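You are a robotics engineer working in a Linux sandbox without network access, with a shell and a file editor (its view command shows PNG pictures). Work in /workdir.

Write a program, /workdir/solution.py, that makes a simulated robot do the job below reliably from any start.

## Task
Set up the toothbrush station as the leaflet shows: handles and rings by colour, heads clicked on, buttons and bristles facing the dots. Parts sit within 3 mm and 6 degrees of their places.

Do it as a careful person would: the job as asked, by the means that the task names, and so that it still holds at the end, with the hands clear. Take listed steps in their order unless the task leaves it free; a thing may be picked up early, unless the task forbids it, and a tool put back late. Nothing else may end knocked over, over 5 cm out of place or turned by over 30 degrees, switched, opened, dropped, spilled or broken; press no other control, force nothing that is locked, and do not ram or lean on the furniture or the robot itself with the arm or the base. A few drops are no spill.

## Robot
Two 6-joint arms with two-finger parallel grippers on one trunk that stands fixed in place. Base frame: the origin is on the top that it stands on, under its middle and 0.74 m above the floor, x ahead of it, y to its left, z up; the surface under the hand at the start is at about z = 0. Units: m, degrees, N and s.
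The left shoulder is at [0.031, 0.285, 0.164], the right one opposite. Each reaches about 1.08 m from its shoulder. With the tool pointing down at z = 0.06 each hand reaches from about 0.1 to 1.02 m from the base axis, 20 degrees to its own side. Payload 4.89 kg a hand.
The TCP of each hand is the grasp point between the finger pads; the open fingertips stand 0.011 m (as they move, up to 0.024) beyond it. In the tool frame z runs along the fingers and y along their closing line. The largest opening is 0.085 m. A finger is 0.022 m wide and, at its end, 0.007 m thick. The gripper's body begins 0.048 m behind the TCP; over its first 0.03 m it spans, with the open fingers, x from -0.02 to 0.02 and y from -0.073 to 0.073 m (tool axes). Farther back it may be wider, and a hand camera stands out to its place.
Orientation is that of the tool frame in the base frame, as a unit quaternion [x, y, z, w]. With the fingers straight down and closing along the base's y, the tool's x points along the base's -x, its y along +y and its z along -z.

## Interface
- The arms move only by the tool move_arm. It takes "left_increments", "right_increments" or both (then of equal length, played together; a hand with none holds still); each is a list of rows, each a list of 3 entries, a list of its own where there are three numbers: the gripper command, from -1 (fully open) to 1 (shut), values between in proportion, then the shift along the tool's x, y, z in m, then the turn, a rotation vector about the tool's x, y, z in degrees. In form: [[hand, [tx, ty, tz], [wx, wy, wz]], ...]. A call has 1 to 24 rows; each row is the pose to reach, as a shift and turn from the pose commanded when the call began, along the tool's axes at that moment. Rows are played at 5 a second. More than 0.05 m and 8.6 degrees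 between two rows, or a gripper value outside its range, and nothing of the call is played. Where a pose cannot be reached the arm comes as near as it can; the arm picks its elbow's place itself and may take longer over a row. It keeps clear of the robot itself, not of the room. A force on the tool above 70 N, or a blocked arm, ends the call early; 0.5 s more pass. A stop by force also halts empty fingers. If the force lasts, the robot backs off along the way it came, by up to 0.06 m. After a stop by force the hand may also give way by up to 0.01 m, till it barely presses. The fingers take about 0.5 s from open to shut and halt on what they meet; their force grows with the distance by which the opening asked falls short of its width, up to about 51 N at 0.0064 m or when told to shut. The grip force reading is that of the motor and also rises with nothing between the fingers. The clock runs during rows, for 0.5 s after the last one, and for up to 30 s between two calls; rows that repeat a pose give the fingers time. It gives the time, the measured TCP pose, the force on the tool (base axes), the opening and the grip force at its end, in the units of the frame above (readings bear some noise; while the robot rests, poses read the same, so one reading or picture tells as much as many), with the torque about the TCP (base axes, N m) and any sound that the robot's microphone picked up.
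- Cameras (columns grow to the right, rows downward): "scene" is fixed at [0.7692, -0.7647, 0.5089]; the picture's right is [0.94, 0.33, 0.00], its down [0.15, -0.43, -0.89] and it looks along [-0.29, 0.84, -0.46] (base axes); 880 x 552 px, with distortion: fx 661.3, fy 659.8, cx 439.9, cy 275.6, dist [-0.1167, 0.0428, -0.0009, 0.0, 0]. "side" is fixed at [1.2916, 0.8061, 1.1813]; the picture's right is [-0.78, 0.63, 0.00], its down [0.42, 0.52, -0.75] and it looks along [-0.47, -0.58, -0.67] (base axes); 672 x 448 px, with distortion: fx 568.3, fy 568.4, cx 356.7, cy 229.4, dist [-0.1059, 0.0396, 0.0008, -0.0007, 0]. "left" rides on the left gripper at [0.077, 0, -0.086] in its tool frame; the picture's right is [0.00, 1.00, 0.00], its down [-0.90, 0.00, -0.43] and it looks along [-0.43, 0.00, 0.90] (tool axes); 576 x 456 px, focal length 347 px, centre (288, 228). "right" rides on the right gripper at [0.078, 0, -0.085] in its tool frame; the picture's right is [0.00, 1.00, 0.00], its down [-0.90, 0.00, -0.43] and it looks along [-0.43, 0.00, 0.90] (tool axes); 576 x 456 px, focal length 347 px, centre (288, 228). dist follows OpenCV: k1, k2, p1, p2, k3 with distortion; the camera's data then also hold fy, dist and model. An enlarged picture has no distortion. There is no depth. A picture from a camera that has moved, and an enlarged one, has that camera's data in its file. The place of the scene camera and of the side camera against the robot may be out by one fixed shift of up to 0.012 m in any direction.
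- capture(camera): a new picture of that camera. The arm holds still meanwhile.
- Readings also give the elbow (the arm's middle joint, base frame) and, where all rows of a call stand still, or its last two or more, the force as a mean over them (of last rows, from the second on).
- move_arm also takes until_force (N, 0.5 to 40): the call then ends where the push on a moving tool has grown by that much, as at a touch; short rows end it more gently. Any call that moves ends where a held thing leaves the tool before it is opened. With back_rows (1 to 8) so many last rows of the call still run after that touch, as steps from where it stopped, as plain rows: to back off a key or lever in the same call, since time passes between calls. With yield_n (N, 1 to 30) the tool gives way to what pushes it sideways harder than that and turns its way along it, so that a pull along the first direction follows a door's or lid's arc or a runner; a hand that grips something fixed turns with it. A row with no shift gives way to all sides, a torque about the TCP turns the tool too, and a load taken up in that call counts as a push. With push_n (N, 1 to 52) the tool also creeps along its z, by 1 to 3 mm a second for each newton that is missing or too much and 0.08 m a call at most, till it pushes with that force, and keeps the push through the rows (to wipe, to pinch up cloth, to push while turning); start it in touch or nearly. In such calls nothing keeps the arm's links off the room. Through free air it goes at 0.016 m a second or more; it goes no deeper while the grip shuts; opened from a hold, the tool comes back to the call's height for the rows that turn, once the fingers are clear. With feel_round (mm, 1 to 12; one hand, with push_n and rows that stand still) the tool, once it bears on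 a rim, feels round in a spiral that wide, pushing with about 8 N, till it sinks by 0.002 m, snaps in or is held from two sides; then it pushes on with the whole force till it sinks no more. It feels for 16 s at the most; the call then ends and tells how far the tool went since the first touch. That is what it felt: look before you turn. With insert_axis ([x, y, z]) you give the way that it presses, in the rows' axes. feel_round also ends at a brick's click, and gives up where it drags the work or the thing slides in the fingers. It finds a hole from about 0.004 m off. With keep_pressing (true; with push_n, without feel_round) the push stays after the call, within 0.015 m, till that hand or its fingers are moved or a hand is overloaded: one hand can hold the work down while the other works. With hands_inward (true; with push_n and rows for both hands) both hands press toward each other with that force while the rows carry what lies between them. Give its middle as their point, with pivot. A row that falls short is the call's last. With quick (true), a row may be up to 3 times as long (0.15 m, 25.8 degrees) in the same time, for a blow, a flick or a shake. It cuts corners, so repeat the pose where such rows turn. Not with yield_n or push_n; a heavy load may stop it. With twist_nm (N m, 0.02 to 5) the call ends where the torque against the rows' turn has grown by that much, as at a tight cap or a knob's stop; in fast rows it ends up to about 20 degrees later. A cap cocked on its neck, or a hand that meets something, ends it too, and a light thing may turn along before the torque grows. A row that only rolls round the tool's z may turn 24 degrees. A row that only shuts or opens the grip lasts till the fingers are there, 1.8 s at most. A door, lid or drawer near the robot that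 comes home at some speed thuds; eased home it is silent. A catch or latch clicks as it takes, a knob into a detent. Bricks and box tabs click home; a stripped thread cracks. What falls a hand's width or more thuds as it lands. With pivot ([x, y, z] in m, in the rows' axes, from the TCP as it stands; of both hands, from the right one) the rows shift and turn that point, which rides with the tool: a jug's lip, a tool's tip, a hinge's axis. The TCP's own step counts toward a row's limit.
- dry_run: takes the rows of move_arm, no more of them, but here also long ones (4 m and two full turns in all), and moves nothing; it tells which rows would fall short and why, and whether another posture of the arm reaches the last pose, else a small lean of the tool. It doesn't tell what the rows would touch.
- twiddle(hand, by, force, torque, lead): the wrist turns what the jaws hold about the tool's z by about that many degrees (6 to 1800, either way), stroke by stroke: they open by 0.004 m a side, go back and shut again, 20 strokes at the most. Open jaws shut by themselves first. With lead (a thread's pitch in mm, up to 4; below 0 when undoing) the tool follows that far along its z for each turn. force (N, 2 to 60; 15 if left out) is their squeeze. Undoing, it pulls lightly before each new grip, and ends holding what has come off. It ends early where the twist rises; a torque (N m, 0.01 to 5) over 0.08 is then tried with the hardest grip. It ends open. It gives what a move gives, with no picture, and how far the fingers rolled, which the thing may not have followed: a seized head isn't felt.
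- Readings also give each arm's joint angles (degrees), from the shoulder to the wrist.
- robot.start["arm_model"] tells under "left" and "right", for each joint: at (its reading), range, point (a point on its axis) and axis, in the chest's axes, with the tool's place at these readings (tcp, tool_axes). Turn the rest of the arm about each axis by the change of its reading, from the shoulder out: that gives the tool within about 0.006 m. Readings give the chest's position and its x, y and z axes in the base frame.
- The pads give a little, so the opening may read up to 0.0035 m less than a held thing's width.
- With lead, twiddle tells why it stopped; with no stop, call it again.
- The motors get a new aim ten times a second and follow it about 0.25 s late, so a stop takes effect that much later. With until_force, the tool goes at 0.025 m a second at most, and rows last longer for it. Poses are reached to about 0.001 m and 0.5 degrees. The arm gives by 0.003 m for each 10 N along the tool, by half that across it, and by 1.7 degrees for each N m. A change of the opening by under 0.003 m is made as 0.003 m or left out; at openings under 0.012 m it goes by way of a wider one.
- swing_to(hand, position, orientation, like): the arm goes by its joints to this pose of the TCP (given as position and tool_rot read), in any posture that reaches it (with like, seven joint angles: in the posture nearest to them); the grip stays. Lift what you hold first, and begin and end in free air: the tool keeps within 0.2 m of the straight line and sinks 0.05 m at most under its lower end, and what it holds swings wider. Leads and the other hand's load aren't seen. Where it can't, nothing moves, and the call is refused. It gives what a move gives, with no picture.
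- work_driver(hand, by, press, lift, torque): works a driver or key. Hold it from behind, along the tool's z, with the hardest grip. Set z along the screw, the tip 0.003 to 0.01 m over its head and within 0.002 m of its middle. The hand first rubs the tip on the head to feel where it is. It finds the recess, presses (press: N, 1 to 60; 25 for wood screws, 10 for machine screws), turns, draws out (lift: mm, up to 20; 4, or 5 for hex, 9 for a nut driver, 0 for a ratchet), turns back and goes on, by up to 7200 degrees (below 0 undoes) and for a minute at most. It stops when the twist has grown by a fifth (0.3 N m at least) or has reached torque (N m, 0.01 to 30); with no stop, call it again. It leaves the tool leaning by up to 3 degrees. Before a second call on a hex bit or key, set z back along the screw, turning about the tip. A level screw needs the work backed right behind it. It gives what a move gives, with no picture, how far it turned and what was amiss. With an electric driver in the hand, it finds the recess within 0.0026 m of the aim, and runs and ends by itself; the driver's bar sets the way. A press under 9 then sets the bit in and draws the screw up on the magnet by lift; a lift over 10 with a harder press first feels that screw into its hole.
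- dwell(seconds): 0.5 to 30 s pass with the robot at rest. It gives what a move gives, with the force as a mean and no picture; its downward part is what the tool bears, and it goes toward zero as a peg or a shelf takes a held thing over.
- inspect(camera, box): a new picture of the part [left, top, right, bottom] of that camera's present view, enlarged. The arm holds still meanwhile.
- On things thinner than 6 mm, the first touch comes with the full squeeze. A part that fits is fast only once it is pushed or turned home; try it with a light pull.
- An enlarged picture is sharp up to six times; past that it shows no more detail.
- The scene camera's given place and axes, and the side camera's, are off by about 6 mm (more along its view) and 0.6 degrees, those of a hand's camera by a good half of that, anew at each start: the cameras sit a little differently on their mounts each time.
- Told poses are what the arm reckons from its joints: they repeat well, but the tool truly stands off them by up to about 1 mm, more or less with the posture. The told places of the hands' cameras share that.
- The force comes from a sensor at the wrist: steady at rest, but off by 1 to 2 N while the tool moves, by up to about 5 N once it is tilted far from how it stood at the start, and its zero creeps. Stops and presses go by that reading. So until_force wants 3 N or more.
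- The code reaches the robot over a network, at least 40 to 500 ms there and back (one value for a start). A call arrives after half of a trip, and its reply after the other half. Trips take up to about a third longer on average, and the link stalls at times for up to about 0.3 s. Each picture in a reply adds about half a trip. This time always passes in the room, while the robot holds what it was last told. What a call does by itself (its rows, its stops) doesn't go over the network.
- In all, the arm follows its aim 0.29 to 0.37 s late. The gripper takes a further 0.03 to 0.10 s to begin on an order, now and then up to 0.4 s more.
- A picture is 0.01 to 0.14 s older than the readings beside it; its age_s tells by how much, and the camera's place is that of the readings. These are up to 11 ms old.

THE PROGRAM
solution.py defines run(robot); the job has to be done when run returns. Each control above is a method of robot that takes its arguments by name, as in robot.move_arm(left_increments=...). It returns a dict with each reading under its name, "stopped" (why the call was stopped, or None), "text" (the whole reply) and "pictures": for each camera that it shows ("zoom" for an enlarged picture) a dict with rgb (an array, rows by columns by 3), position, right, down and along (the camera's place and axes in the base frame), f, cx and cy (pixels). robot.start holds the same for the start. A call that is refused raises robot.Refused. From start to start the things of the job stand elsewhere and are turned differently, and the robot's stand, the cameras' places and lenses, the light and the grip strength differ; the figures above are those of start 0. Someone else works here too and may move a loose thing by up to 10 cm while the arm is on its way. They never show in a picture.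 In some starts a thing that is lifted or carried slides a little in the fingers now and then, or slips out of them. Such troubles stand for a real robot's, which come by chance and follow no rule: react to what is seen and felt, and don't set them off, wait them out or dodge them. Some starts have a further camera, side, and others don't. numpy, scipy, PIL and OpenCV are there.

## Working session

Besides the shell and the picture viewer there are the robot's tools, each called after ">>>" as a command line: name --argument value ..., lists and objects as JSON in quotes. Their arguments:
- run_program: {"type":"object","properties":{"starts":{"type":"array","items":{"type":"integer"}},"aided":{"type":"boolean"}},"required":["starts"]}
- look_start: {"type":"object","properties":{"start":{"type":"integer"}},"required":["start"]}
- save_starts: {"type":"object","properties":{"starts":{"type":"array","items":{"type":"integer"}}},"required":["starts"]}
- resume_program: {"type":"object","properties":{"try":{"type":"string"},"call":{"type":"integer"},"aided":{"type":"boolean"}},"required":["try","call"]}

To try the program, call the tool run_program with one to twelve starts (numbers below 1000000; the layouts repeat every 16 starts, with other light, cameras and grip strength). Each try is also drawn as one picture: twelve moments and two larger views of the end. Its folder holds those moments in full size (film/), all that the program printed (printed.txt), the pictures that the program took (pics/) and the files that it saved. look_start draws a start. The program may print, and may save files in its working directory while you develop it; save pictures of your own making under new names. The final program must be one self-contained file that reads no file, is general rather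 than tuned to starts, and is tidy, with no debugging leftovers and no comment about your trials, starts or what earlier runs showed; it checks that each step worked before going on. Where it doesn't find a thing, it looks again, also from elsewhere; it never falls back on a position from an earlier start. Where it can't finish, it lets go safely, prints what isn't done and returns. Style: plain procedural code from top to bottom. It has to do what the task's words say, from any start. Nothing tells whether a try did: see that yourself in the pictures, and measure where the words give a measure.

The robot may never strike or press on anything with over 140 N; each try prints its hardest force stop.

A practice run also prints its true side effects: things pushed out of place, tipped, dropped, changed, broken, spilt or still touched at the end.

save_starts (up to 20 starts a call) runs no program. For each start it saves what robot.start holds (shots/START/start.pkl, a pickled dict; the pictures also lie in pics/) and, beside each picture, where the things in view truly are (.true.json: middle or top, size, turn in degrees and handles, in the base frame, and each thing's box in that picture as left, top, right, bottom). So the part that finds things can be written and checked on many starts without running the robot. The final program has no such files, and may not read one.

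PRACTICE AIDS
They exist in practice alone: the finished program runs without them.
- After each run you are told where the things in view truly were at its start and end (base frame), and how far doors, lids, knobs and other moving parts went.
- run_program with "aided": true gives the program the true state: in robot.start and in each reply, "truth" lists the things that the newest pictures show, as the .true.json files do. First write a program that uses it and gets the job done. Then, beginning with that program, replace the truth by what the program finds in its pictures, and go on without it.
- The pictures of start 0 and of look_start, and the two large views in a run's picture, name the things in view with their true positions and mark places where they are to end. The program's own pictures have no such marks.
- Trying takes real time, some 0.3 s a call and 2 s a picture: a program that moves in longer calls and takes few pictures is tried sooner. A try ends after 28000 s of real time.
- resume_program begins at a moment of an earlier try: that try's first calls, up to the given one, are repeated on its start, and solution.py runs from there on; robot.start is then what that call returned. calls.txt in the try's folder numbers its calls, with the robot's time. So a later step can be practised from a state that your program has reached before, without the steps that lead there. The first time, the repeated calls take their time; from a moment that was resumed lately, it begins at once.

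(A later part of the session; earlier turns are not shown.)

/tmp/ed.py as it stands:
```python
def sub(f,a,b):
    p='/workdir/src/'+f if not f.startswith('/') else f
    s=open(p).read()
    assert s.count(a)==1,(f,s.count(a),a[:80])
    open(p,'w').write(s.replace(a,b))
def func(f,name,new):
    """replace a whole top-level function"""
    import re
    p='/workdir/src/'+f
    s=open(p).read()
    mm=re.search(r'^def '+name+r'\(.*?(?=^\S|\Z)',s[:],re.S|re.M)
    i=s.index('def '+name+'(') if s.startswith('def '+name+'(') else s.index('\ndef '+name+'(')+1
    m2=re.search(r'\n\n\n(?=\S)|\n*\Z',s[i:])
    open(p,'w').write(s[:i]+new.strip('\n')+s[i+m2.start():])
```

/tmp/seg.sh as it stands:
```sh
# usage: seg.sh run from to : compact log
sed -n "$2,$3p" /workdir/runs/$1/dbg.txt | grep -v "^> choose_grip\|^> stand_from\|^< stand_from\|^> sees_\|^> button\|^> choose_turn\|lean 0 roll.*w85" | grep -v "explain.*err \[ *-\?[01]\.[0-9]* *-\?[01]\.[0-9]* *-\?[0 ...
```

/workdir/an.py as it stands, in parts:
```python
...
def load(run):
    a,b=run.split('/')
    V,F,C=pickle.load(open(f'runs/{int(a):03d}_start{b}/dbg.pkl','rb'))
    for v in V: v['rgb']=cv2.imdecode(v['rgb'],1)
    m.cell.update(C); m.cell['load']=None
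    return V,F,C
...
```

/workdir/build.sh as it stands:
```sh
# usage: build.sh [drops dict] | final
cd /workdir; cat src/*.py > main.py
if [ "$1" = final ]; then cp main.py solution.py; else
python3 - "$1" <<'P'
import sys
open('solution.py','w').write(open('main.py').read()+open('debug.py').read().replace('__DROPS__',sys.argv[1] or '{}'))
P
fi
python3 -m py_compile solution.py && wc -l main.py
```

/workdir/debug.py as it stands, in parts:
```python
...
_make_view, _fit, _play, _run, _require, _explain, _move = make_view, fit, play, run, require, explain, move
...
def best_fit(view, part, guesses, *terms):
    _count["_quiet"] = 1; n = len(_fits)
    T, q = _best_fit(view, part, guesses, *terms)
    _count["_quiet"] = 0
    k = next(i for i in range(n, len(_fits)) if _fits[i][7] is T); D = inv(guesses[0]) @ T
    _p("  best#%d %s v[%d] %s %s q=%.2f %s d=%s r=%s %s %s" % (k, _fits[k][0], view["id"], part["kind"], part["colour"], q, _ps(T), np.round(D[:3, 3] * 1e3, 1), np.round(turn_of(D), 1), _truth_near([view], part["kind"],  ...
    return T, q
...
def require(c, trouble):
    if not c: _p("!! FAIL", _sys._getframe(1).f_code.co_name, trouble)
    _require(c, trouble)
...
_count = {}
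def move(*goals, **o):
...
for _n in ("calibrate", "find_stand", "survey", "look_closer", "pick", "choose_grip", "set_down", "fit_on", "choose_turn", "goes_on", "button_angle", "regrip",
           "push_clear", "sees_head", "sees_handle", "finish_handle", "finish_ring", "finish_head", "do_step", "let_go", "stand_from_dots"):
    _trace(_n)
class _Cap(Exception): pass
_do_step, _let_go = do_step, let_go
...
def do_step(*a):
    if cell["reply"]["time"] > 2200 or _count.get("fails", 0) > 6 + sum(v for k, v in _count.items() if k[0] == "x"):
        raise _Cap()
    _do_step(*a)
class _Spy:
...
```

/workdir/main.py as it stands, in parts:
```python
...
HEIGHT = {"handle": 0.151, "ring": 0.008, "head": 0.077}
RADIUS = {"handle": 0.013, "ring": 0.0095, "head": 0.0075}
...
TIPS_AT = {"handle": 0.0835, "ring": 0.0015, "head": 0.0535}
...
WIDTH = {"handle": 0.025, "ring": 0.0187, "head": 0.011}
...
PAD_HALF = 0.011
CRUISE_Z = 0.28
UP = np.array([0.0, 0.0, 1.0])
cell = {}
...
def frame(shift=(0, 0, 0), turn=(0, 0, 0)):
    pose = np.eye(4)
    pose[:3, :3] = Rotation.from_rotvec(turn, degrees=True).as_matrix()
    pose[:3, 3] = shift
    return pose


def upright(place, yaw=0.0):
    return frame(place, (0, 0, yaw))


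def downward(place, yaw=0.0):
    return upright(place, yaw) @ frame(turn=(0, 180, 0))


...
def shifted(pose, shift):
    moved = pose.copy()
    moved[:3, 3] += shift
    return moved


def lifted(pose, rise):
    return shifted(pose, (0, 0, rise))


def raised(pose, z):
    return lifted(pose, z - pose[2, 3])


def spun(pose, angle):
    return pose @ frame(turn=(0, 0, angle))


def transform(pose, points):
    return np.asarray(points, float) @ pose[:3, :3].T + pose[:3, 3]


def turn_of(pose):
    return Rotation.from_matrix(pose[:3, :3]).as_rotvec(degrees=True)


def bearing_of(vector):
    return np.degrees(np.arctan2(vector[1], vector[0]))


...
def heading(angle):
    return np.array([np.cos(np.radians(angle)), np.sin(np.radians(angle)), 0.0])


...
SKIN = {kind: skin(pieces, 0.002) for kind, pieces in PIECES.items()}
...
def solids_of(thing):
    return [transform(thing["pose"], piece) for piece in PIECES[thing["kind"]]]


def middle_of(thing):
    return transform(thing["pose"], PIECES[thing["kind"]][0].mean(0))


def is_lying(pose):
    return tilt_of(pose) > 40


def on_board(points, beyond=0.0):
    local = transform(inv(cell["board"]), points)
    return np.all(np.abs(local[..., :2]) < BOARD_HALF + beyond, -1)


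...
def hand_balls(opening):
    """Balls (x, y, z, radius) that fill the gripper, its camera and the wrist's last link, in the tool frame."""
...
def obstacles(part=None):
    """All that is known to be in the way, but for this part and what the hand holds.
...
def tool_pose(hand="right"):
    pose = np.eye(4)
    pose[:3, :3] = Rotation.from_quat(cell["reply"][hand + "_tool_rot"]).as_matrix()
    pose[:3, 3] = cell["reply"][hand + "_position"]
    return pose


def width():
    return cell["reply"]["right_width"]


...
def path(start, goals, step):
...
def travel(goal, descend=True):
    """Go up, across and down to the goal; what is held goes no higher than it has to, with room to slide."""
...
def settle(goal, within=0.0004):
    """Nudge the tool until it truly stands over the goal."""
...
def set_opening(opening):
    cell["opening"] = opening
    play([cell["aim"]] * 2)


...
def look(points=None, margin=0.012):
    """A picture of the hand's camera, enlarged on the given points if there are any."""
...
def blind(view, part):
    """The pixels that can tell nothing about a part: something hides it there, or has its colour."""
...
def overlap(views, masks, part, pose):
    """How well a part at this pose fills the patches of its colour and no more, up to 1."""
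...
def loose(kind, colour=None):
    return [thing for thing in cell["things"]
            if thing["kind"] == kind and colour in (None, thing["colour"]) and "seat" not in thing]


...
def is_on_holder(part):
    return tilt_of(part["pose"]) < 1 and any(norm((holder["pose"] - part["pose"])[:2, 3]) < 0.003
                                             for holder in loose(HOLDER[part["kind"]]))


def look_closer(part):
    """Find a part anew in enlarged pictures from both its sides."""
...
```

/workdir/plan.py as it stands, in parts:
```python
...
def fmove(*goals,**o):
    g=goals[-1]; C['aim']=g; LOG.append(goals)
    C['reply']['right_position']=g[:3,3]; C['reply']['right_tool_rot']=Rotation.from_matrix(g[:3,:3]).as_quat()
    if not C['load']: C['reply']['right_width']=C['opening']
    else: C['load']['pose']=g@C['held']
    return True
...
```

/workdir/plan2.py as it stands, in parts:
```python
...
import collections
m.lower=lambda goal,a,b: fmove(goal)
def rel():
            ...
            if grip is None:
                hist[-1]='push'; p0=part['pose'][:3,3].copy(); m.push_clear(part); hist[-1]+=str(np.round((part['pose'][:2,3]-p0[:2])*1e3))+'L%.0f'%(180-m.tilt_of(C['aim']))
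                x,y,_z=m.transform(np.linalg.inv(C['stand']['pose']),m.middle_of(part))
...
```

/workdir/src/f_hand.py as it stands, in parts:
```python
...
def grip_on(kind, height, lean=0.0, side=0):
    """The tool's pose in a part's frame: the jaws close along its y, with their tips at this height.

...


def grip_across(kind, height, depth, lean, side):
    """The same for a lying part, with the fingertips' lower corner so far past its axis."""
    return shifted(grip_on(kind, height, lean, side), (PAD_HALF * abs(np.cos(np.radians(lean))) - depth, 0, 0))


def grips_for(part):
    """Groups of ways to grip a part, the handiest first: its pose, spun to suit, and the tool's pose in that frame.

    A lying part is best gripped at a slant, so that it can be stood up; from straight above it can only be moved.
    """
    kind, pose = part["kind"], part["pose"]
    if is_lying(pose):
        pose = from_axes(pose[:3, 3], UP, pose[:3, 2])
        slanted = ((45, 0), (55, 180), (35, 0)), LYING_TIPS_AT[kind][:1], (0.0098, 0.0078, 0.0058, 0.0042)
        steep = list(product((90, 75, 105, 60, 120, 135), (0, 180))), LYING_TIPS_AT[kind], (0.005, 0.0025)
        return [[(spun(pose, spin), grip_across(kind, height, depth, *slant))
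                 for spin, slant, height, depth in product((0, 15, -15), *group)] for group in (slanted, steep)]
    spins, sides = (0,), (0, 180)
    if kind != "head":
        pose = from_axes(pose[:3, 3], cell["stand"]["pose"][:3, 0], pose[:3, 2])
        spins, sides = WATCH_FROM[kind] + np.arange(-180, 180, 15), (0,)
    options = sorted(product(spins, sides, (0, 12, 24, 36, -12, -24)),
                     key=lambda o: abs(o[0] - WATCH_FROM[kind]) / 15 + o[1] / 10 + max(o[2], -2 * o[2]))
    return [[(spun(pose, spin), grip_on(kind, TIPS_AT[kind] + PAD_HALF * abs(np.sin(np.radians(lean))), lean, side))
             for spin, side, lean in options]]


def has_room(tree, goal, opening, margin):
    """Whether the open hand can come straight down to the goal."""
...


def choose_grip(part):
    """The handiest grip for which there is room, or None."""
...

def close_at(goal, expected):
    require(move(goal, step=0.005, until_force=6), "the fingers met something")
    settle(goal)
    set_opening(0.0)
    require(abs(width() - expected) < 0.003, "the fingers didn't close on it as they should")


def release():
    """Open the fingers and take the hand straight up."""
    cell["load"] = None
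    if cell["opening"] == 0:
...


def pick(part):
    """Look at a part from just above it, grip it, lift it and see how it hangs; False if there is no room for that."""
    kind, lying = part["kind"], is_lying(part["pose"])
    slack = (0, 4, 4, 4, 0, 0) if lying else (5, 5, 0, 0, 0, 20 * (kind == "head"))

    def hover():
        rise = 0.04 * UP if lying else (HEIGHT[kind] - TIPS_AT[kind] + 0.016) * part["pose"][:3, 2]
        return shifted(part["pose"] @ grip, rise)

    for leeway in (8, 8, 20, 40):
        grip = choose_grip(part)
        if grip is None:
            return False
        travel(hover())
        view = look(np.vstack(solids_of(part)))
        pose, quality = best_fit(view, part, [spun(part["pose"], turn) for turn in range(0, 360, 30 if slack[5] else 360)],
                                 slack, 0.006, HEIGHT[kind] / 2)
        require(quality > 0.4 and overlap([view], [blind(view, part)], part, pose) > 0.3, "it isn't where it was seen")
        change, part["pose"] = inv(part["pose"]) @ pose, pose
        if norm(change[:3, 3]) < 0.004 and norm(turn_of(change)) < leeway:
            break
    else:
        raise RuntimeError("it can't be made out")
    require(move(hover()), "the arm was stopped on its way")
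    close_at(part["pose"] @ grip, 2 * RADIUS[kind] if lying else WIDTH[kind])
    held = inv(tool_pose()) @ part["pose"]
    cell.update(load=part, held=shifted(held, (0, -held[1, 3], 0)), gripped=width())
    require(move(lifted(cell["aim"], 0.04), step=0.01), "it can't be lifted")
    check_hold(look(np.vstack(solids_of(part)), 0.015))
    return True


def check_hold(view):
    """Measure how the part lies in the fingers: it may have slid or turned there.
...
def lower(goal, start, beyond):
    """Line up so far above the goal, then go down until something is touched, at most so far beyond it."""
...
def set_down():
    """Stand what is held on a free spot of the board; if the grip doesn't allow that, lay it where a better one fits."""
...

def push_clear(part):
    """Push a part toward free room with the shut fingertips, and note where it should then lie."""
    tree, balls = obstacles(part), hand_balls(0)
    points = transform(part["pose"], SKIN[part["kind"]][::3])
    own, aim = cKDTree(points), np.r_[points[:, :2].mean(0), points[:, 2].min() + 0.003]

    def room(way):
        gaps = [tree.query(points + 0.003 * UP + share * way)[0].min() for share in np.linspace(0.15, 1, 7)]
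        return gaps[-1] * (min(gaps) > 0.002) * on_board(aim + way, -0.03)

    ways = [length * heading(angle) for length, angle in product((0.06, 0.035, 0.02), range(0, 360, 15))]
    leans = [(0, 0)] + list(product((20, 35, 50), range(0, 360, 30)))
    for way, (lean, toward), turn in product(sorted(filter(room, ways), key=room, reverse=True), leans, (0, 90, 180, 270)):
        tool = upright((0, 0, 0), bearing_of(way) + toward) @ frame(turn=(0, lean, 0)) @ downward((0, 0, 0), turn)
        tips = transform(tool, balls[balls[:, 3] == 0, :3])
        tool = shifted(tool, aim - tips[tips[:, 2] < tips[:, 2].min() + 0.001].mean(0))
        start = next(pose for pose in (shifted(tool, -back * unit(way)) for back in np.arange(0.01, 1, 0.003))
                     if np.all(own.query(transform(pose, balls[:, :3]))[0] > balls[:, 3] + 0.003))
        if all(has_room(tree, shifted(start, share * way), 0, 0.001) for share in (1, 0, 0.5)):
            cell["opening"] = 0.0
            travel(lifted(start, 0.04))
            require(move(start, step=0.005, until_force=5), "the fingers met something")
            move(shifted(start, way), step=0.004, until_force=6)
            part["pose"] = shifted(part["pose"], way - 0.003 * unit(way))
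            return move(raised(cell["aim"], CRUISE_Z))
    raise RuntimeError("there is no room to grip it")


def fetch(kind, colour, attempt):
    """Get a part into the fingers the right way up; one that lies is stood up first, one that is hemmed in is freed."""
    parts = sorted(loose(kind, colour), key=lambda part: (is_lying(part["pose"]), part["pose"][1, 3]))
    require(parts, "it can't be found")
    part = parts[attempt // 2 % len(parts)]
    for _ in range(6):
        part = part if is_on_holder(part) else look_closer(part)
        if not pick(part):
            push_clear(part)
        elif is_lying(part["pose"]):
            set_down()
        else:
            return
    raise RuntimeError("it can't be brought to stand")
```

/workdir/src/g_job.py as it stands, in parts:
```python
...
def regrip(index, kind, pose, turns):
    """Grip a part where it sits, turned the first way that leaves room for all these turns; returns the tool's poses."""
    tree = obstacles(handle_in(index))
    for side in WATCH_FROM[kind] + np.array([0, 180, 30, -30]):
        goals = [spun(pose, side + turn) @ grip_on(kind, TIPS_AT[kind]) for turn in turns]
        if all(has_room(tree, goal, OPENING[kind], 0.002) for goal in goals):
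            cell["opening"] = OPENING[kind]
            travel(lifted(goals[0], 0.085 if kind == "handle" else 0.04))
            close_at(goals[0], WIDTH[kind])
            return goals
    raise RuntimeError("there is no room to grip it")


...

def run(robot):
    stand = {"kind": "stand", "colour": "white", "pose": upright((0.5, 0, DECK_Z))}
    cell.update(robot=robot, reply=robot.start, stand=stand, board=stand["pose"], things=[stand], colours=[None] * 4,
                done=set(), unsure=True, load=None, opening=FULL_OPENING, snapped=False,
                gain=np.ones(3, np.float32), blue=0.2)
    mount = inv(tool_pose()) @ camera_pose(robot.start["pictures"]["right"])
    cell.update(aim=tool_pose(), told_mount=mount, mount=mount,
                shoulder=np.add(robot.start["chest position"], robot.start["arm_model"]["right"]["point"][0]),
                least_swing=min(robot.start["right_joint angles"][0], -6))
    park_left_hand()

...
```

View /workdir/m1.png

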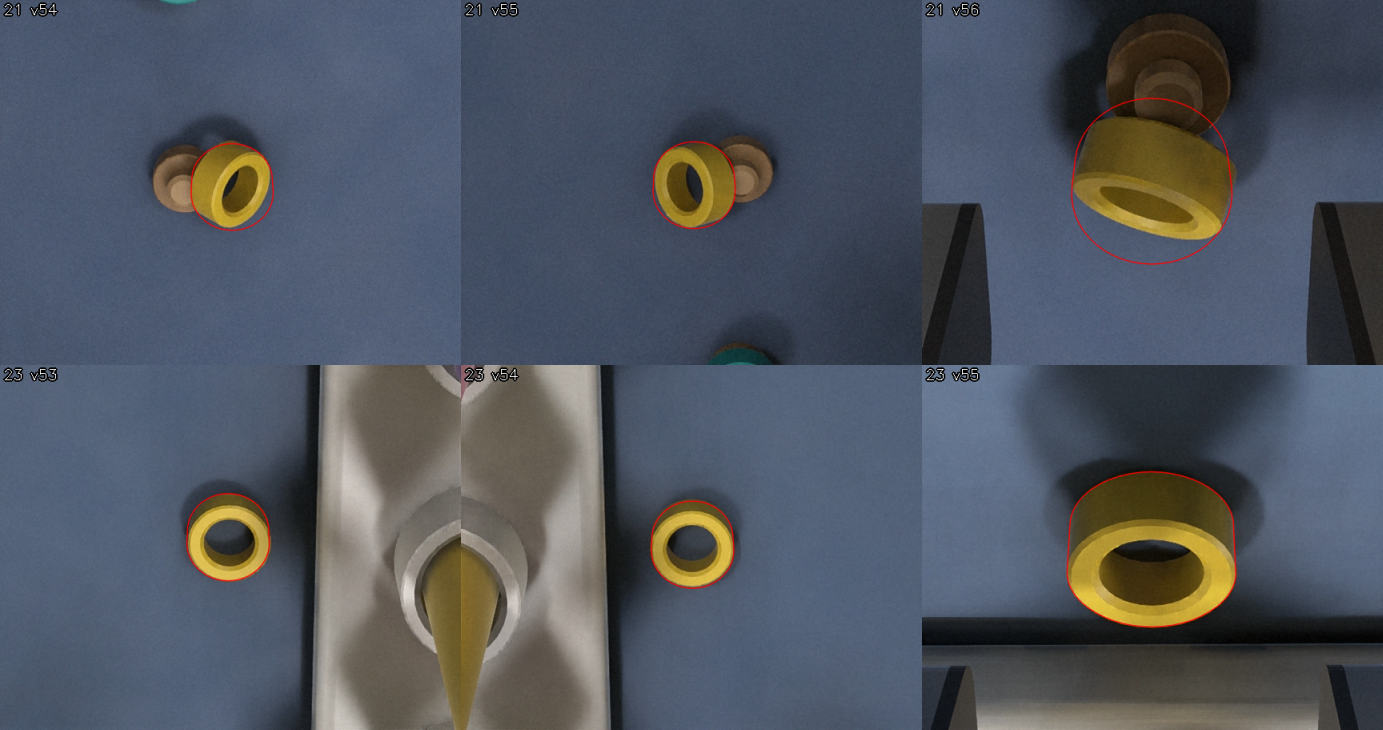

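```bash
cd /workdir && n=$(grep -n "isn't where" runs/017_start18/dbg.txt | head -1 | cut -d: -f1); bash /tmp/seg.sh 017_start18 $((n-22)) $n 190 | grep -v "^  t.*w85" | tail -9; python3 - <<'P'
import sys; sys.path.insert(0,'/tmp')
from ed import *
sub('f_hand.py','''def grip_across(''','''def grip_along(kind, lean, side):
    """The same for a standing part; on a ring, which is low, leaning fingers bring their lower corner to its middle."""
    sine, cosine = abs(np.sin(np.radians(lean))), np.cos(np.radians(lean))
    over = np.sign(lean) * cosine * (PAD_HALF - 0.002 / sine) if kind == "ring" and lean else 0.0
    return shifted(grip_on(kind, TIPS_AT[kind] + PAD_HALF * sine, lean, side), (-over, 0, 0))


def grip_across(''')
sub('f_hand.py','''    return [[(spun(pose, spin), grip_on(kind, TIPS_AT[kind] + PAD_HALF * abs(np.sin(np.radians(lean))), lean, side))
             for spin, side, lean in options]]''','''    return [[(spun(pose, spin), grip_along(kind, lean, side)) for spin, side, lean in options]]''')
func('f_hand.py','close_at','''def close_at(goal, expected):
    """Go down to the goal and shut the fingers; False, with the hand up again, if they don't find this width there."""
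    if move(goal, step=0.005, until_force=6):
        settle(goal)
        set_opening(0.0)
        if abs(width() - expected) < 0.003:
            return True
    release()
    return False
''')
func('f_hand.py','pick','''def pick(part):
    """Look at a part from just above it, grip it, lift it and see how it hangs; False if it can't be had as it lies."""
    kind, lying = part["kind"], is_lying(part["pose"])
    slack = (0, 4, 4, 4, 0, 0) if lying else (5, 5, 0, 0, 0, 20 * (kind == "head"))

    def hover():
        rise = 0.04 * UP if lying else (HEIGHT[kind] - TIPS_AT[kind] + 0.016) * part["pose"][:3, 2]
        return shifted(part["pose"] @ grip, rise)

    for leeway in (8, 8, 20, 40):
        grip = choose_grip(part)
        if grip is None:
            return False
        travel(hover())
        view = look(np.vstack(solids_of(part)))
        guesses = [spun(part["pose"], turn) for turn in range(0, 360, 30 if slack[5] else 360)]
        pose, quality = best_fit(view, part, guesses, slack, 0.006, HEIGHT[kind] / 2)
        if quality < 0.4 or overlap([view], [blind(view, part)], part, pose) < 0.3:
            return False
        change, part["pose"] = inv(part["pose"]) @ pose, pose
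        if norm(change[:3, 3]) < 0.004 and norm(turn_of(change)) < leeway:
            break
    else:
        return False
    require(move(hover()), "the arm was stopped on its way")
    if not close_at(part["pose"] @ grip, 2 * RADIUS[kind] if lying else WIDTH[kind]):
        return False
    held = inv(tool_pose()) @ part["pose"]
    cell.update(load=part, held=shifted(held, (0, -held[1, 3], 0)), gripped=width())
    require(move(lifted(cell["aim"], 0.04), step=0.01), "it can't be lifted")
    check_hold(look(np.vstack(solids_of(part)), 0.015))
    return True
''')
func('f_hand.py','push_clear','''def drag_clear(part):
    """Set the shut fingertips lightly on a part, draw it toward free room and note where it should then lie."""
    tree, balls = obstacles(part), hand_balls(0)
    points, middle = transform(part["pose"], SKIN[part["kind"]][::3]), middle_of(part)
    top = np.r_[middle[:2], points[norm((points - middle)[:, :2], axis=1) < 0.008, 2].max()]

    def room(way):
        gaps = [tree.query(points + 0.003 * UP + share * way)[0].min() for share in np.linspace(0.15, 1, 7)]
        return gaps[-1] * (min(gaps) > 0.001) * on_board(middle + way, -0.03)

    ways = [length * heading(angle) for length, angle in product((0.05, 0.025), range(0, 360, 15))]
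    leans = list(product((20, 35, 50), range(0, 360, 30), (45, 135, 225, 315)))
    for way, (lean, toward, turn) in product(sorted(filter(room, ways), key=room, reverse=True), leans):
        tool = upright((0, 0, 0), bearing_of(way) + toward) @ frame(turn=(0, lean, 0)) @ downward((0, 0, 0), turn)
        tips = transform(tool, balls[balls[:, 3] == 0, :3])
        tool = shifted(tool, top - tips[np.argmin(tips[:, 2])])
        if all(has_room(tree, shifted(tool, share * way), 0, 0.001) for share in (1, 0, 0.5)):
            cell["opening"] = 0.0
            travel(lifted(tool, 0.04))
            lower(tool, 0.01, 0.005)
            move(shifted(cell["aim"], way), step=0.004, until_force=12)
            part["pose"] = shifted(part["pose"], (tool_pose() - tool)[:3, 3] * (1, 1, 0))
            return move(raised(cell["aim"], CRUISE_Z))
    raise RuntimeError("there is no room to grip it")
''')
func('f_hand.py','fetch','''def fetch(kind, colour, attempt):
    """Get a part into the fingers the right way up; one that lies is stood up first, one that is hemmed in is freed."""
    parts = sorted(loose(kind, colour), key=lambda part: (is_lying(part["pose"]), part["pose"][1, 3]))
    require(parts, "it can't be found")
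    part = parts[attempt // 2 % len(parts)]
    for _ in range(6):
        part = part if is_on_holder(part) else look_closer(part)
        if not pick(part):
            may_topple = kind != "ring" and not is_lying(part["pose"])
            require(not is_on_holder(part) and (attempt > 2 or not may_topple), "it can't be gripped")
            drag_clear(part)
        elif is_lying(part["pose"]):
            set_down()
        else:
            return
    raise RuntimeError("it can't be brought to stand")
''')
sub('g_job.py','''            close_at(goals[0], WIDTH[kind])
''','''            require(close_at(goals[0], WIDTH[kind]), "it can't be gripped")
''')
sub('/workdir/debug.py','"push_clear", "sees_head"','"drag_clear", "close_at", "sees_head"')
sub('/workdir/debug.py','''def run(robot):
    try:
        _run(_Spy(robot))''','''_RESUME = __RESUME__
def _resume(spy):
    import base64
    state, done, steps, extra = _pk.loads(base64.b64decode(_RESUME))
    spy.start = dict(extra, **spy.r.capture(camera="right")); spy.start.setdefault("right_joint angles", [0] * 7)
    def park():
        cell.update(state); cell["stand"] = cell["things"][0]; cell["done"] = set(done); _count["stop"] = len(done) + steps
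        cell["opening"] = 0.06; _let_go()
    globals().update(park_left_hand=park, calibrate=lambda turned: None)
def run(robot):
    try:
        spy = _Spy(robot)
        if _RESUME: _resume(spy)
        _run(spy)''')
sub('/workdir/debug.py','''    if cell["reply"]["time"] > 2200 or''','''    if cell["reply"]["time"] > 2400 or len(cell["done"]) >= _count.get("stop", 99) or''')
sub('/workdir/build.sh',""".replace('__DROPS__',sys.argv[1] or '{}'))""",""".replace('__DROPS__',sys.argv[1] or '{}').replace('__RESUME__',repr(open('/tmp/resume.b64').read()) if sys.argv[2] else 'None'))""")
sub('/workdir/build.sh','python3 - "$1" <<','python3 - "$1" "$2" <<')
sub('/workdir/plan2.py',"m.push_clear(part)","m.drag_clear(part)")
sub('/workdir/plan2.py',"m.lower=lambda goal,a,b: fmove(goal)","m.lower=lambda goal,a,b: fmove(goal)")
open('/workdir/mkres.py','w').write('''# usage: mkres.py run/start view n_done steps : state to resume with
import sys,pickle,base64,itertools
from an import *
V,F,C=load(sys.argv[1]); s=dict(V[int(sys.argv[2])]['state']); s.pop('stand')
done=list(itertools.product(m.HEIGHT,(3,2,1,0)))[:int(sys.argv[3])]
st=pickle.load(open('shots/%d/start.pkl'%(int(sys.argv[1].split('/')[1])%16),'rb'))
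extra={k:st[k] for k in ('arm_model','chest position')}
open('/tmp/resume.b64','w').write(base64.b64encode(pickle.dumps((s,done,int(sys.argv[4]),extra))).decode())
print([(t['kind'],t.get('seat')) for t in s['things'] if 'seat' in t])
''')
P
python3 mkres.py 17/23 47 5 1; bash build.sh '{}' 1; awk '$0~/5[0-9][0-9]/' runs/017_start23/calls.txt | head -0; tail -3 runs/017_start23/calls.txt | cut -c1-200; grep -n "" runs/017_start21/calls.txt | awk 'NR>225 && NR<250' | cut -c1-110
```

```text
  t296 [ 498.5 -197.5  280.2] lean 0 roll -162 sw 11 F[-0.2, -0.1, 0.0] w84.8  
  t297 [ 504.7 -197.3  280.4] lean 0 roll -169 sw 11 F[-0.2, -1.3, -0.1] w84.8  
  explain v37 handle pink n=25437 score=0.92 [439.3 -302.5 20.8] yaw 89.6 tilt 90.0 | err [-1.5 -0.  -0.2] dyaw 179.6 tilt 90
< look_closer 
> pick cpu 22
< choose_grip [15.0 -0.0 57.0] yaw -0.0 tilt 135.0
  t303 [ 439.8 -245.8   75.6] lean 45 roll -54 sw 27 F[0.5, 0.0, 2.3] w42.4  
  best#216 pick v[38] handle pink q=0.16 [434.8 -301.2 20.8] yaw 89.8 tilt 90.0 d=[-0.  -4.5  1.3] r=[-3.1  0.   0. ] | err [ -0.9 -76.8  -0.2] dyaw 179.8 tilt 90 [0.16]
!! FAIL pick it isn't where it was seen
[('handle', 0), ('handle', 1), ('handle', 2), ('ringed', 3)]
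1478 main.py
383 827.7 s move_arm
384 830.2 s move_arm
385 832.5 s move_arm
226:226 480.9 s move_arm
227:227 481.1 s inspect
228:228 487.0 s move_arm
229:229 490.9 s move_arm
230:230 491.1 s inspect
231:231 497.0 s move_arm
232:232 498.3 s move_arm
233:233 498.5 s inspect
234:234 503.3 s move_arm
235:235 503.5 s inspect
236:236 505.9 s move_arm
237:237 508.2 s move_arm
238:238 511.0 s move_arm
239:239 511.2 s capture
240:240 513.2 s move_arm
241:241 513.4 s capture
242:242 515.5 s move_arm
243:243 515.7 s capture
244:244 517.8 s move_arm
245:245 518.0 s capture
246:246 520.0 s move_arm
247:247 520.2 s capture
248:248 527.9 s move_arm
249:249 529.2 s move_arm
```

```bash
cd /workdir && python3 - <<'P'
import sys; sys.path.insert(0,'/tmp')
from ed import *
sub('f_hand.py','''            require(not is_on_holder(part) and (attempt > 2 or not may_topple), "it can't be gripped")''','''            require(not is_on_holder(part) and attempt > (3 if may_topple else 1), "it can't be gripped")''')
P
bash build.sh '{}' 1; grep -A4 INJECTED runs/017_start23/dbg.txt | cut -c1-60; awk '$2>440 && $2<470' runs/017_start23/calls.txt | tr '\n' ';'; awk '$2>568 && $2<580' runs/017_start23/calls.txt | tr '\n' ';'
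```

```text
1478 main.py
** INJECTED DROP ring yellow
  t451 [525.6 -35.1 235.3] lean 0 roll -65 sw 27 F[-1.4, 0.5
!! LET GO it slipped out of the fingers
> let_go cpu 13
  t452 [525.6 -35.1 235.3] lean 0 roll -65 sw 27 F[-1.0, 0.0
206 441.2 s move_arm;207 443.1 s move_arm;208 443.4 s inspect;209 446.5 s move_arm;210 449.2 s move_arm;211 450.7 s move_arm;212 452.1 s move_arm;213 453.7 s move_arm;214 455.3 s move_arm;215 459.1 s move_arm;216 459.3 s capture;217 461.3 s move_arm;218 461.6 s capture;219 463.6 s move_arm;220 463.8 s capture;221 465.9 s move_arm;222 466.1 s capture;223 468.1 s move_arm;224 468.4 s capture;270 568.5 s move_arm;271 569.8 s move_arm;272 571.2 s move_arm;273 573.7 s move_arm;274 576.0 s move_arm;275 578.7 s move_arm;276 579.0 s capture;
```

>>> resume_program --try "017_start23" --call 214 --aided true

```text
start 23: the program crashed; ended at 456 s after 1 calls; force stops 0; side effects: none; picture: runs/018_start23/film.png
truly, at the start (base frame, m): charging stand middle [0.545, -0.063, 0.025], turned 91.0 degrees; toothbrush handle middle [0.556, -0.353, 0.084], turned 116.0 degrees; marker ring middle [0.401, -0.095, 0.018], turned 91.0 degrees; toothbrush handle middle [0.446, -0.355, 0.084], turned 51.0 degrees; marker ring middle [0.398, 0.017, 0.018], turned 91.0 degrees; toothbrush handle middle [0.555, -0.278, 0.084], turned 91.0 degrees; marker ring middle [0.402, -0.151, 0.018], turned 91.0 degrees; toothbrush handle middle [0.445, -0.28, 0.084], turned 146.0 degrees; marker ring middle [0.399, -0.039, 0.018], turned 91.0 degrees; brush head middle [0.562, 0.138, 0.047], turned 91.0 degrees; brush head middle [0.561, 0.213, 0.047], turned 91.0 degrees; brush head middle [0.462, 0.135, 0.047], turned 91.0 degrees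; brush head middle [0.461, 0.21, 0.047], turned 91.0 degrees; blue work board middle [0.515, -0.063, 0.01], turned 91.0 degrees; peg middle [0.425, 0.4, 0.008], turned 80.0 degrees; leaflet middle [0.22, -0.114, 0.133], turned 90.0 degrees
truly, at the end (base frame, m): charging stand middle [0.545, -0.063, 0.025], turned 91.0 degrees; toothbrush handle middle [0.541, -0.153, 0.1], turned 92.0 degrees; marker ring middle [0.401, -0.095, 0.018], turned 91.0 degrees; toothbrush handle middle [0.541, -0.092, 0.1], turned 93.0 degrees; marker ring middle [0.398, 0.017, 0.018], turned 91.0 degrees; toothbrush handle middle [0.54, -0.034, 0.1], turned 91.0 degrees; marker ring middle [0.484, -0.035, 0.012], turned 91.0 degrees; toothbrush handle middle [0.538, 0.028, 0.1], turned 93.0 degrees; marker ring middle [0.538, 0.027, 0.153], turned 92.0 degrees; brush head middle [0.562, 0.138, 0.047], turned 91.0 degrees; brush head middle [0.561, 0.213, 0.047], turned 91.0 degrees; brush head middle [0.463, 0.135, 0.047], turned 91.0 degrees; brush head middle [0.461, 0.21, 0.047], turned 91.0 degrees; blue work board middle [0.515, -0.063, 0.01], turned 91.0 degrees; leaflet middle [0.22, -0.114, 0.133], turned 90.0 degrees; peg middle [0.425, 0.4, 0.008], turned 80.0 degrees
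Traceback (most recent call last):
  File "solution.py", line 1604, in run
    _run(spy)
    ~~~~^^^^^
  File "solution.py", line 1448, in run
    mount = inv(tool_pose()) @ camera_pose(robot.start["pictures"]["right"])
                ~~~~~~~~~^^
  File "solution.py", line 318, in tool_pose
    pose[:3, :3] = Rotation.from_quat(cell["reply"][hand + "_tool_rot"]).as_matrix()
                                      ~~~~~~~~~~~~~^^^^^^^^^^^^^^^^^^^^
KeyError: 'right_tool_rot'

During handling of the above exception, another exception occurred:

Traceback (most recent call last):
  File "solution.py", line 1608, in run
    D = inv(cell["told_mount"]) @ cell["mount"]; _p("mount", np.round(D[:3, 3] * 1e3, 2), np.round(turn_of(D), 2), cell["gain"], cell["blue"])
            ~~~~^^^^^^^^^^^^^^
KeyError: 'told_mount'
```

>>> resume_program --try "017_start23" --call 274 --aided true

```text
start 23: the program crashed; ended at 576 s after 1 calls; force stops 1, the hardest at 70 N; side effects: none; picture: runs/019_start23/film.png
truly, at the start (base frame, m): charging stand middle [0.545, -0.063, 0.025], turned 91.0 degrees; toothbrush handle middle [0.556, -0.353, 0.084], turned 116.0 degrees; marker ring middle [0.401, -0.095, 0.018], turned 91.0 degrees; toothbrush handle middle [0.446, -0.355, 0.084], turned 51.0 degrees; marker ring middle [0.398, 0.017, 0.018], turned 91.0 degrees; toothbrush handle middle [0.555, -0.278, 0.084], turned 91.0 degrees; marker ring middle [0.402, -0.151, 0.018], turned 91.0 degrees; toothbrush handle middle [0.445, -0.28, 0.084], turned 146.0 degrees; marker ring middle [0.399, -0.039, 0.018], turned 91.0 degrees; brush head middle [0.562, 0.138, 0.047], turned 91.0 degrees; brush head middle [0.561, 0.213, 0.047], turned 91.0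 degrees; brush head middle [0.462, 0.135, 0.047], turned 91.0 degrees; brush head middle [0.461, 0.21, 0.047], turned 91.0 degrees; blue work board middle [0.515, -0.063, 0.01], turned 91.0 degrees; peg middle [0.425, 0.4, 0.008], turned 80.0 degrees; leaflet middle [0.22, -0.114, 0.133], turned 90.0 degrees
truly, at the end (base frame, m): charging stand middle [0.545, -0.063, 0.025], turned 91.0 degrees; toothbrush handle middle [0.541, -0.153, 0.1], turned 92.0 degrees; marker ring middle [0.401, -0.095, 0.018], turned 91.0 degrees; toothbrush handle middle [0.541, -0.092, 0.1], turned 93.0 degrees; marker ring middle [0.398, 0.017, 0.018], turned 91.0 degrees; toothbrush handle middle [0.54, -0.034, 0.1], turned 91.0 degrees; marker ring middle [0.492, -0.033, 0.012], turned 95.0 degrees; toothbrush handle middle [0.538, 0.028, 0.1], turned 93.0 degrees; marker ring middle [0.538, 0.027, 0.153], turned 92.0 degrees; brush head middle [0.563, 0.138, 0.047], turned 91.0 degrees; brush head middle [0.561, 0.213, 0.047], turned 91.0 degrees; brush head middle [0.463, 0.135, 0.047], turned 91.0 degrees; brush head middle [0.461, 0.21, 0.047], turned 91.0 degrees; blue work board middle [0.515, -0.063, 0.01], turned 91.0 degrees; leaflet middle [0.22, -0.114, 0.133], turned 90.0 degrees; peg middle [0.425, 0.4, 0.008], turned 80.0 degrees
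Traceback (most recent call last):
  File "solution.py", line 1604, in run
    _run(spy)
    ~~~~^^^^^
  File "solution.py", line 1448, in run
    mount = inv(tool_pose()) @ camera_pose(robot.start["pictures"]["right"])
                ~~~~~~~~~^^
  File "solution.py", line 318, in tool_pose
    pose[:3, :3] = Rotation.from_quat(cell["reply"][hand + "_tool_rot"]).as_matrix()
                                      ~~~~~~~~~~~~~^^^^^^^^^^^^^^^^^^^^
KeyError: 'right_tool_rot'

During handling of the above exception, another exception occurred:

Traceback (most recent call last):
  File "solution.py", line 1608, in run
    D = inv(cell["told_mount"]) @ cell["mount"]; _p("mount", np.round(D[:3, 3] * 1e3, 2), np.round(turn_of(D), 2), cell["gain"], cell["blue"])
            ~~~~^^^^^^^^^^^^^^
KeyError: 'told_mount'
```

```bash
cd /workdir && python3 - <<'P'
import sys; sys.path.insert(0,'/tmp')
from ed import *
sub('/workdir/debug.py','''spy.start = dict(extra, **spy.r.capture(camera="right")); spy.start.setdefault("right_joint angles", [0] * 7)''','''spy.start = {**spy.r.dwell(seconds=0.5), **extra, "pictures": spy.r.capture(camera="right")["pictures"]}''')
sub('/workdir/debug.py','''        raise _Cap()
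    _do_step(*a)''','''        raise _Cap()
    _do_step(a[0], a[1], a[2] + 2 * bool(_RESUME))''')
P
bash build.sh '{}' 1
```

```text
1478 main.py
```

>>> resume_program --try "017_start23" --call 274 --aided true

```text
start 23: the program ran to its end; ended at 959 s after 169 calls; force stops 0; side effects: none; picture: runs/020_start23/film.png
truly, at the start (base frame, m): charging stand middle [0.545, -0.063, 0.025], turned 91.0 degrees; toothbrush handle middle [0.556, -0.353, 0.084], turned 116.0 degrees; marker ring middle [0.401, -0.095, 0.018], turned 91.0 degrees; toothbrush handle middle [0.446, -0.355, 0.084], turned 51.0 degrees; marker ring middle [0.398, 0.017, 0.018], turned 91.0 degrees; toothbrush handle middle [0.555, -0.278, 0.084], turned 91.0 degrees; marker ring middle [0.402, -0.151, 0.018], turned 91.0 degrees; toothbrush handle middle [0.445, -0.28, 0.084], turned 146.0 degrees; marker ring middle [0.399, -0.039, 0.018], turned 91.0 degrees; brush head middle [0.562, 0.138, 0.047], turned 91.0 degrees; brush head middle [0.561, 0.213, 0.047], turned 91.0 degrees; brush head middle [0.462, 0.135, 0.047], turned 91.0 degrees; brush head middle [0.461, 0.21, 0.047], turned 91.0 degrees; blue work board middle [0.515, -0.063, 0.01], turned 91.0 degrees; peg middle [0.425, 0.4, 0.008], turned 80.0 degrees; leaflet middle [0.22, -0.114, 0.133], turned 90.0 degrees
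truly, at the end (base frame, m): charging stand middle [0.545, -0.063, 0.025], turned 91.0 degrees; toothbrush handle middle [0.541, -0.153, 0.1], turned 92.0 degrees; marker ring middle [0.401, -0.095, 0.018], turned 91.0 degrees; toothbrush handle middle [0.541, -0.092, 0.1], turned 93.0 degrees; marker ring middle [0.398, 0.017, 0.018], turned 91.0 degrees; toothbrush handle middle [0.54, -0.034, 0.1], turned 91.0 degrees; marker ring middle [0.54, -0.034, 0.153], turned -170.0 degrees; toothbrush handle middle [0.538, 0.028, 0.1], turned 93.0 degrees; marker ring middle [0.538, 0.027, 0.153], turned 92.0 degrees; brush head middle [0.562, 0.138, 0.047], turned 91.0 degrees; brush head middle [0.561, 0.213, 0.047], turned 91.0 degrees; brush head middle [0.463, 0.135, 0.047], turned 91.0 degrees; brush head middle [0.461, 0.21, 0.047], turned 91.0 degrees; blue work board middle [0.515, -0.063, 0.01], turned 91.0 degrees; peg middle [0.425, 0.4, 0.008], turned 80.0 degrees; peg tray middle [0.31, 0.41, 0.015], turned 90.0 degrees
The ring of the yellow brush: there is no room to grip it.
The ring of the yellow brush: there is no room to grip it.
The ring of the yellow brush: there is no room to grip it.
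The ring of the yellow brush: there is no room to grip it.
PRACTICE CAP
```

```bash
cd /workdir; grep "yellow\|LET GO\|choose_grip\|drag_clear\|close_at\|do_step\|w[0-3]" runs/020_start23/dbg.txt | grep -v "handle\|^> choose" | sed 's/stopped in row [0-9]* (right hand): //; s/the force on the tool changed by as much as was asked.*/TOUCH/' | awk '!/explain/ || !seen[$7 $8 $9]++' | cut -c1-150 | head -70
```

```text
> do_step ring 2 2 cpu 1
  explain v4 ring yellow n=254 score=0.58 [493.2 -33.5 14.0] yaw 1.3 tilt 0.0 | err [ 1.2 -0.5  6. ] dyaw -3.7 tilt 0
  explain v6 ring yellow n=7151 score=0.74 [492.8 -33.9 8.0] yaw 1.3 tilt 0.0 | err [ 0.8 -0.9  0. ] dyaw -3.7 tilt 0
> drag_clear cpu 5
!! LET GO there is no room to grip it
> do_step ring 2 3 cpu 10
  explain v12 ring yellow n=248 score=0.58 [492.9 -33.5 14.0] yaw 1.1 tilt 0.0 | err [ 0.9 -0.5  6. ] dyaw -3.9 tilt 0
  explain v14 ring yellow n=7147 score=0.74 [493.0 -33.6 8.0] yaw 1.3 tilt 0.0 | err [ 1.  -0.6  0. ] dyaw -3.7 tilt 0
> drag_clear cpu 14
!! LET GO there is no room to grip it
> do_step ring 2 4 cpu 19
  explain v20 ring yellow n=250 score=0.58 [493.0 -33.4 14.0] yaw 1.4 tilt 0.0 | err [ 1.  -0.4  6. ] dyaw -3.6 tilt 0
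  explain v22 ring yellow n=7183 score=0.73 [492.8 -33.8 8.0] yaw 1.4 tilt 0.0 | err [ 0.8 -0.8  0. ] dyaw -3.6 tilt 0
> drag_clear cpu 22
!! LET GO there is no room to grip it
> do_step ring 2 5 cpu 27
  explain v28 ring yellow n=251 score=0.56 [493.1 -33.4 14.0] yaw 1.3 tilt 0.0 | err [ 1.1 -0.4  6. ] dyaw -3.7 tilt 0
  explain v30 ring yellow n=7160 score=0.74 [492.9 -33.6 8.0] yaw 1.3 tilt 0.0 | err [ 0.9 -0.6  0. ] dyaw -3.7 tilt 0
> drag_clear cpu 31
!! LET GO there is no room to grip it
> do_step ring 2 6 cpu 36
  explain v36 ring yellow n=258 score=0.60 [493.1 -33.6 14.0] yaw 1.1 tilt 0.0 | err [ 1.1 -0.6  6. ] dyaw -3.9 tilt 0
  explain v39 ring yellow n=7102 score=0.74 [492.7 -33.6 8.0] yaw 1.1 tilt 0.0 | err [ 0.7 -0.6  0. ] dyaw -3.9 tilt 0
> drag_clear cpu 40
  t820 [485.  -26.1  81.2] lean 50 roll -20 sw 47 F[-1.8, -0.9, 2.1] w0.0  
  t823 [485.1 -26.2  51.7] lean 50 roll -20 sw 47 F[-1.2, -0.9, 2.6] w0.0 {'until_force': 5} 
  t826 [485.  -26.1  36.6] lean 50 roll -20 sw 47 F[-1.4, -1.4, 3.8] w0.0 {'until_force': 4} 
  t829 [441.8  -1.4  36.1] lean 50 roll -14 sw 52 F[-1.2, -1.2, 2.1] w0.0 {'until_force': 12} 
  t832 [442.3  -1.6 280.6] lean 50 roll -14 sw 52 F[-1.8, -1.1, 1.8] w0.0  
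< drag_clear True
  explain v40 ring yellow n=5650 score=0.80 [460.5 -17.8 14.7] yaw 20.0 tilt 65.0 | err [ 1.  -0.8 -0.6] dyaw 46.0 tilt 90
< choose_grip [21.9 -0.0 2.0] yaw -50.9 tilt 90.0
  t852 [453.3 -15.7  75.4] lean 25 roll 54 sw 41 F[-1.3, -0.1, -0.1] w34.0  
  best#158 pick v[42] ring yellow q=0.35 [462.2 -17.6 15.5] yaw 164.2 tilt 65.5 d=[ 0.  -0.6  1.8] r=[-11.3   0.    0. ] | err [ 2.4 -1.4  0.1] dyaw -
> drag_clear cpu 41
  t859 [462.2 -14.4  93.7] lean 20 roll 87 sw 25 F[-1.3, 0.1, -1.1] w0.0  
  t861 [461.9 -14.3  63.2] lean 20 roll 87 sw 25 F[-1.3, 0.1, -1.4] w0.0 {'until_force': 5} 
  t864 [462.4 -14.1  51.2] lean 20 roll 87 sw 25 F[-1.1, -0.1, 0.4] w0.0 {'until_force': 4} ['TOUCH
  t867 [449.4 -62.1  50.9] lean 20 roll 82 sw 20 F[-1.0, 0.2, -1.6] w0.0 {'until_force': 12} 
  t870 [449.2 -63.1 280.1] lean 20 roll 82 sw 20 F[-0.8, -0.1, -1.8] w0.0  
< drag_clear True
  explain v43 ring yellow n=3447 score=0.87 [464.2 -26.6 16.1] yaw 46.9 tilt 80.5 | err [ 0.5 -0.2 -0.3] dyaw 72.9 tilt 90
< choose_grip [16.5 0.0 16.0] yaw 180.0 tilt 125.0
  t885 [452.1 -22.   75.4] lean 26 roll 59 sw 41 F[-1.1, -0.3, 0.4] w34.0  
  best#160 pick v[45] ring yellow q=0.72 [464.0 -27.1 16.1] yaw -21.0 tilt 80.5 d=[ 0.  -0.5 -0. ] r=[-4.4  0.   0. ] | err [ 0.5 -0.4 -0.3] dyaw 5.0 
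  t887 [452.4 -21.3  74.6] lean 25 roll 65 sw 42 F[-1.0, -0.3, 0.5] w34.0  
> close_at cpu 43
  t890 [452.8 -20.9  34.8] lean 25 roll 65 sw 42 F[-0.8, -0.3, 0.8] w34.0 {'until_force': 6} 
  t891 [452.8 -20.9  34.9] lean 25 roll 65 sw 42 F[-0.9, -0.4, 0.6] w34.0  
  t892 [452.3 -21.6  34.6] lean 25 roll 65 sw 42 F[-1.0, -0.6, 0.3] w34.0  
  t894 [452.3 -21.6  34.6] lean 25 roll 65 sw 42 F[-0.5, -0.6, 0.3] w18.0  
< close_at True
  t895 [452.  -22.1  74.7] lean 25 roll 65 sw 42 F[-0.8, -0.2, 0.2] w18.0  
  best#161 check_hold v[46] ring yellow q=1.00 [464.1 -27.9 56.4] yaw -6.3 tilt 88.1 d=[ 0.8 -0.2 -0.5] r=[-0.  -7.6  0. ] | err [ 0.5 -0.2 -0.5] dyaw
  fit#162 check_hold v[46] ring yellow q=1.00 [463.7 -27.7 56.2] yaw -21.5 tilt 80.6 d=[ 0.6 -0.2  0. ] r=[-0. -0.  0.] | err [ 0.1  0.  -0.1] dyaw 4.
  t902 [446.1 -51.3  73.8] lean 55 roll -58 sw 49 F[-1.6, -1.2, 2.3] w18.0  
  t903 [446.2 -51.3  73.9] lean 55 roll -58 sw 49 F[-1.6, -1.5, 2.5] w18.0  
  t905 [446.4 -51.5  42.2] lean 55 roll -58 sw 49 F[-1.3, -1.9, 2.6] w18.0 {'until_force': 5} 
  t908 [446.6 -51.4  30.9] lean 55 roll -58 sw 49 F[-1.4, -2.0, 3.7] w18.0 {'until_force': 4} ['TOUCH
  t909 [446.5 -51.4  30.9] lean 55 roll -58 sw 49 F[-1.5, -1.8, 2.7] w32.8  
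  t912 [445.9 -51.  280. ] lean 55 roll -58 sw 49 F[-1.5, -1.5, 1.9] w32.8  
  explain v48 ring yellow n=6926 score=0.74 [454.1 -63.7 8.0] yaw 1.1 tilt 0.0 | err [ 0.1 -0.7  0. ] dyaw -98.9 tilt 0
< choose_grip [0.0 -0.0 25.9] yaw -0.0 tilt 180.0
  t931 [454.  -63.3  56.4] lean 0 roll -64 sw 28 F[-0.8, 0.5, 0.9] w34.0  
  best#165 pick v[49] ring yellow q=0.92 [454.0 -63.7 8.0] yaw -88.9 tilt 0.0 d=[-0.1 -0.2  0. ] r=[ 0.  0. -0.] | err [-0.  -0.7  0. ] dyaw 171.1 til
  t932 [453.9 -63.3  56.5] lean 0 roll -64 sw 28 F[-1.0, 0.5, 0.4] w34.0  
> close_at cpu 44
  t934 [454.1 -63.4  33.6] lean 0 roll -64 sw 28 F[-1.1, 0.8, 0.8] w34.0 {'until_force': 6} 
  t936 [454.1 -63.4  33.6] lean 0 roll -64 sw 28 F[-1.0, 0.5, 0.5] w18.8  
< close_at True
```

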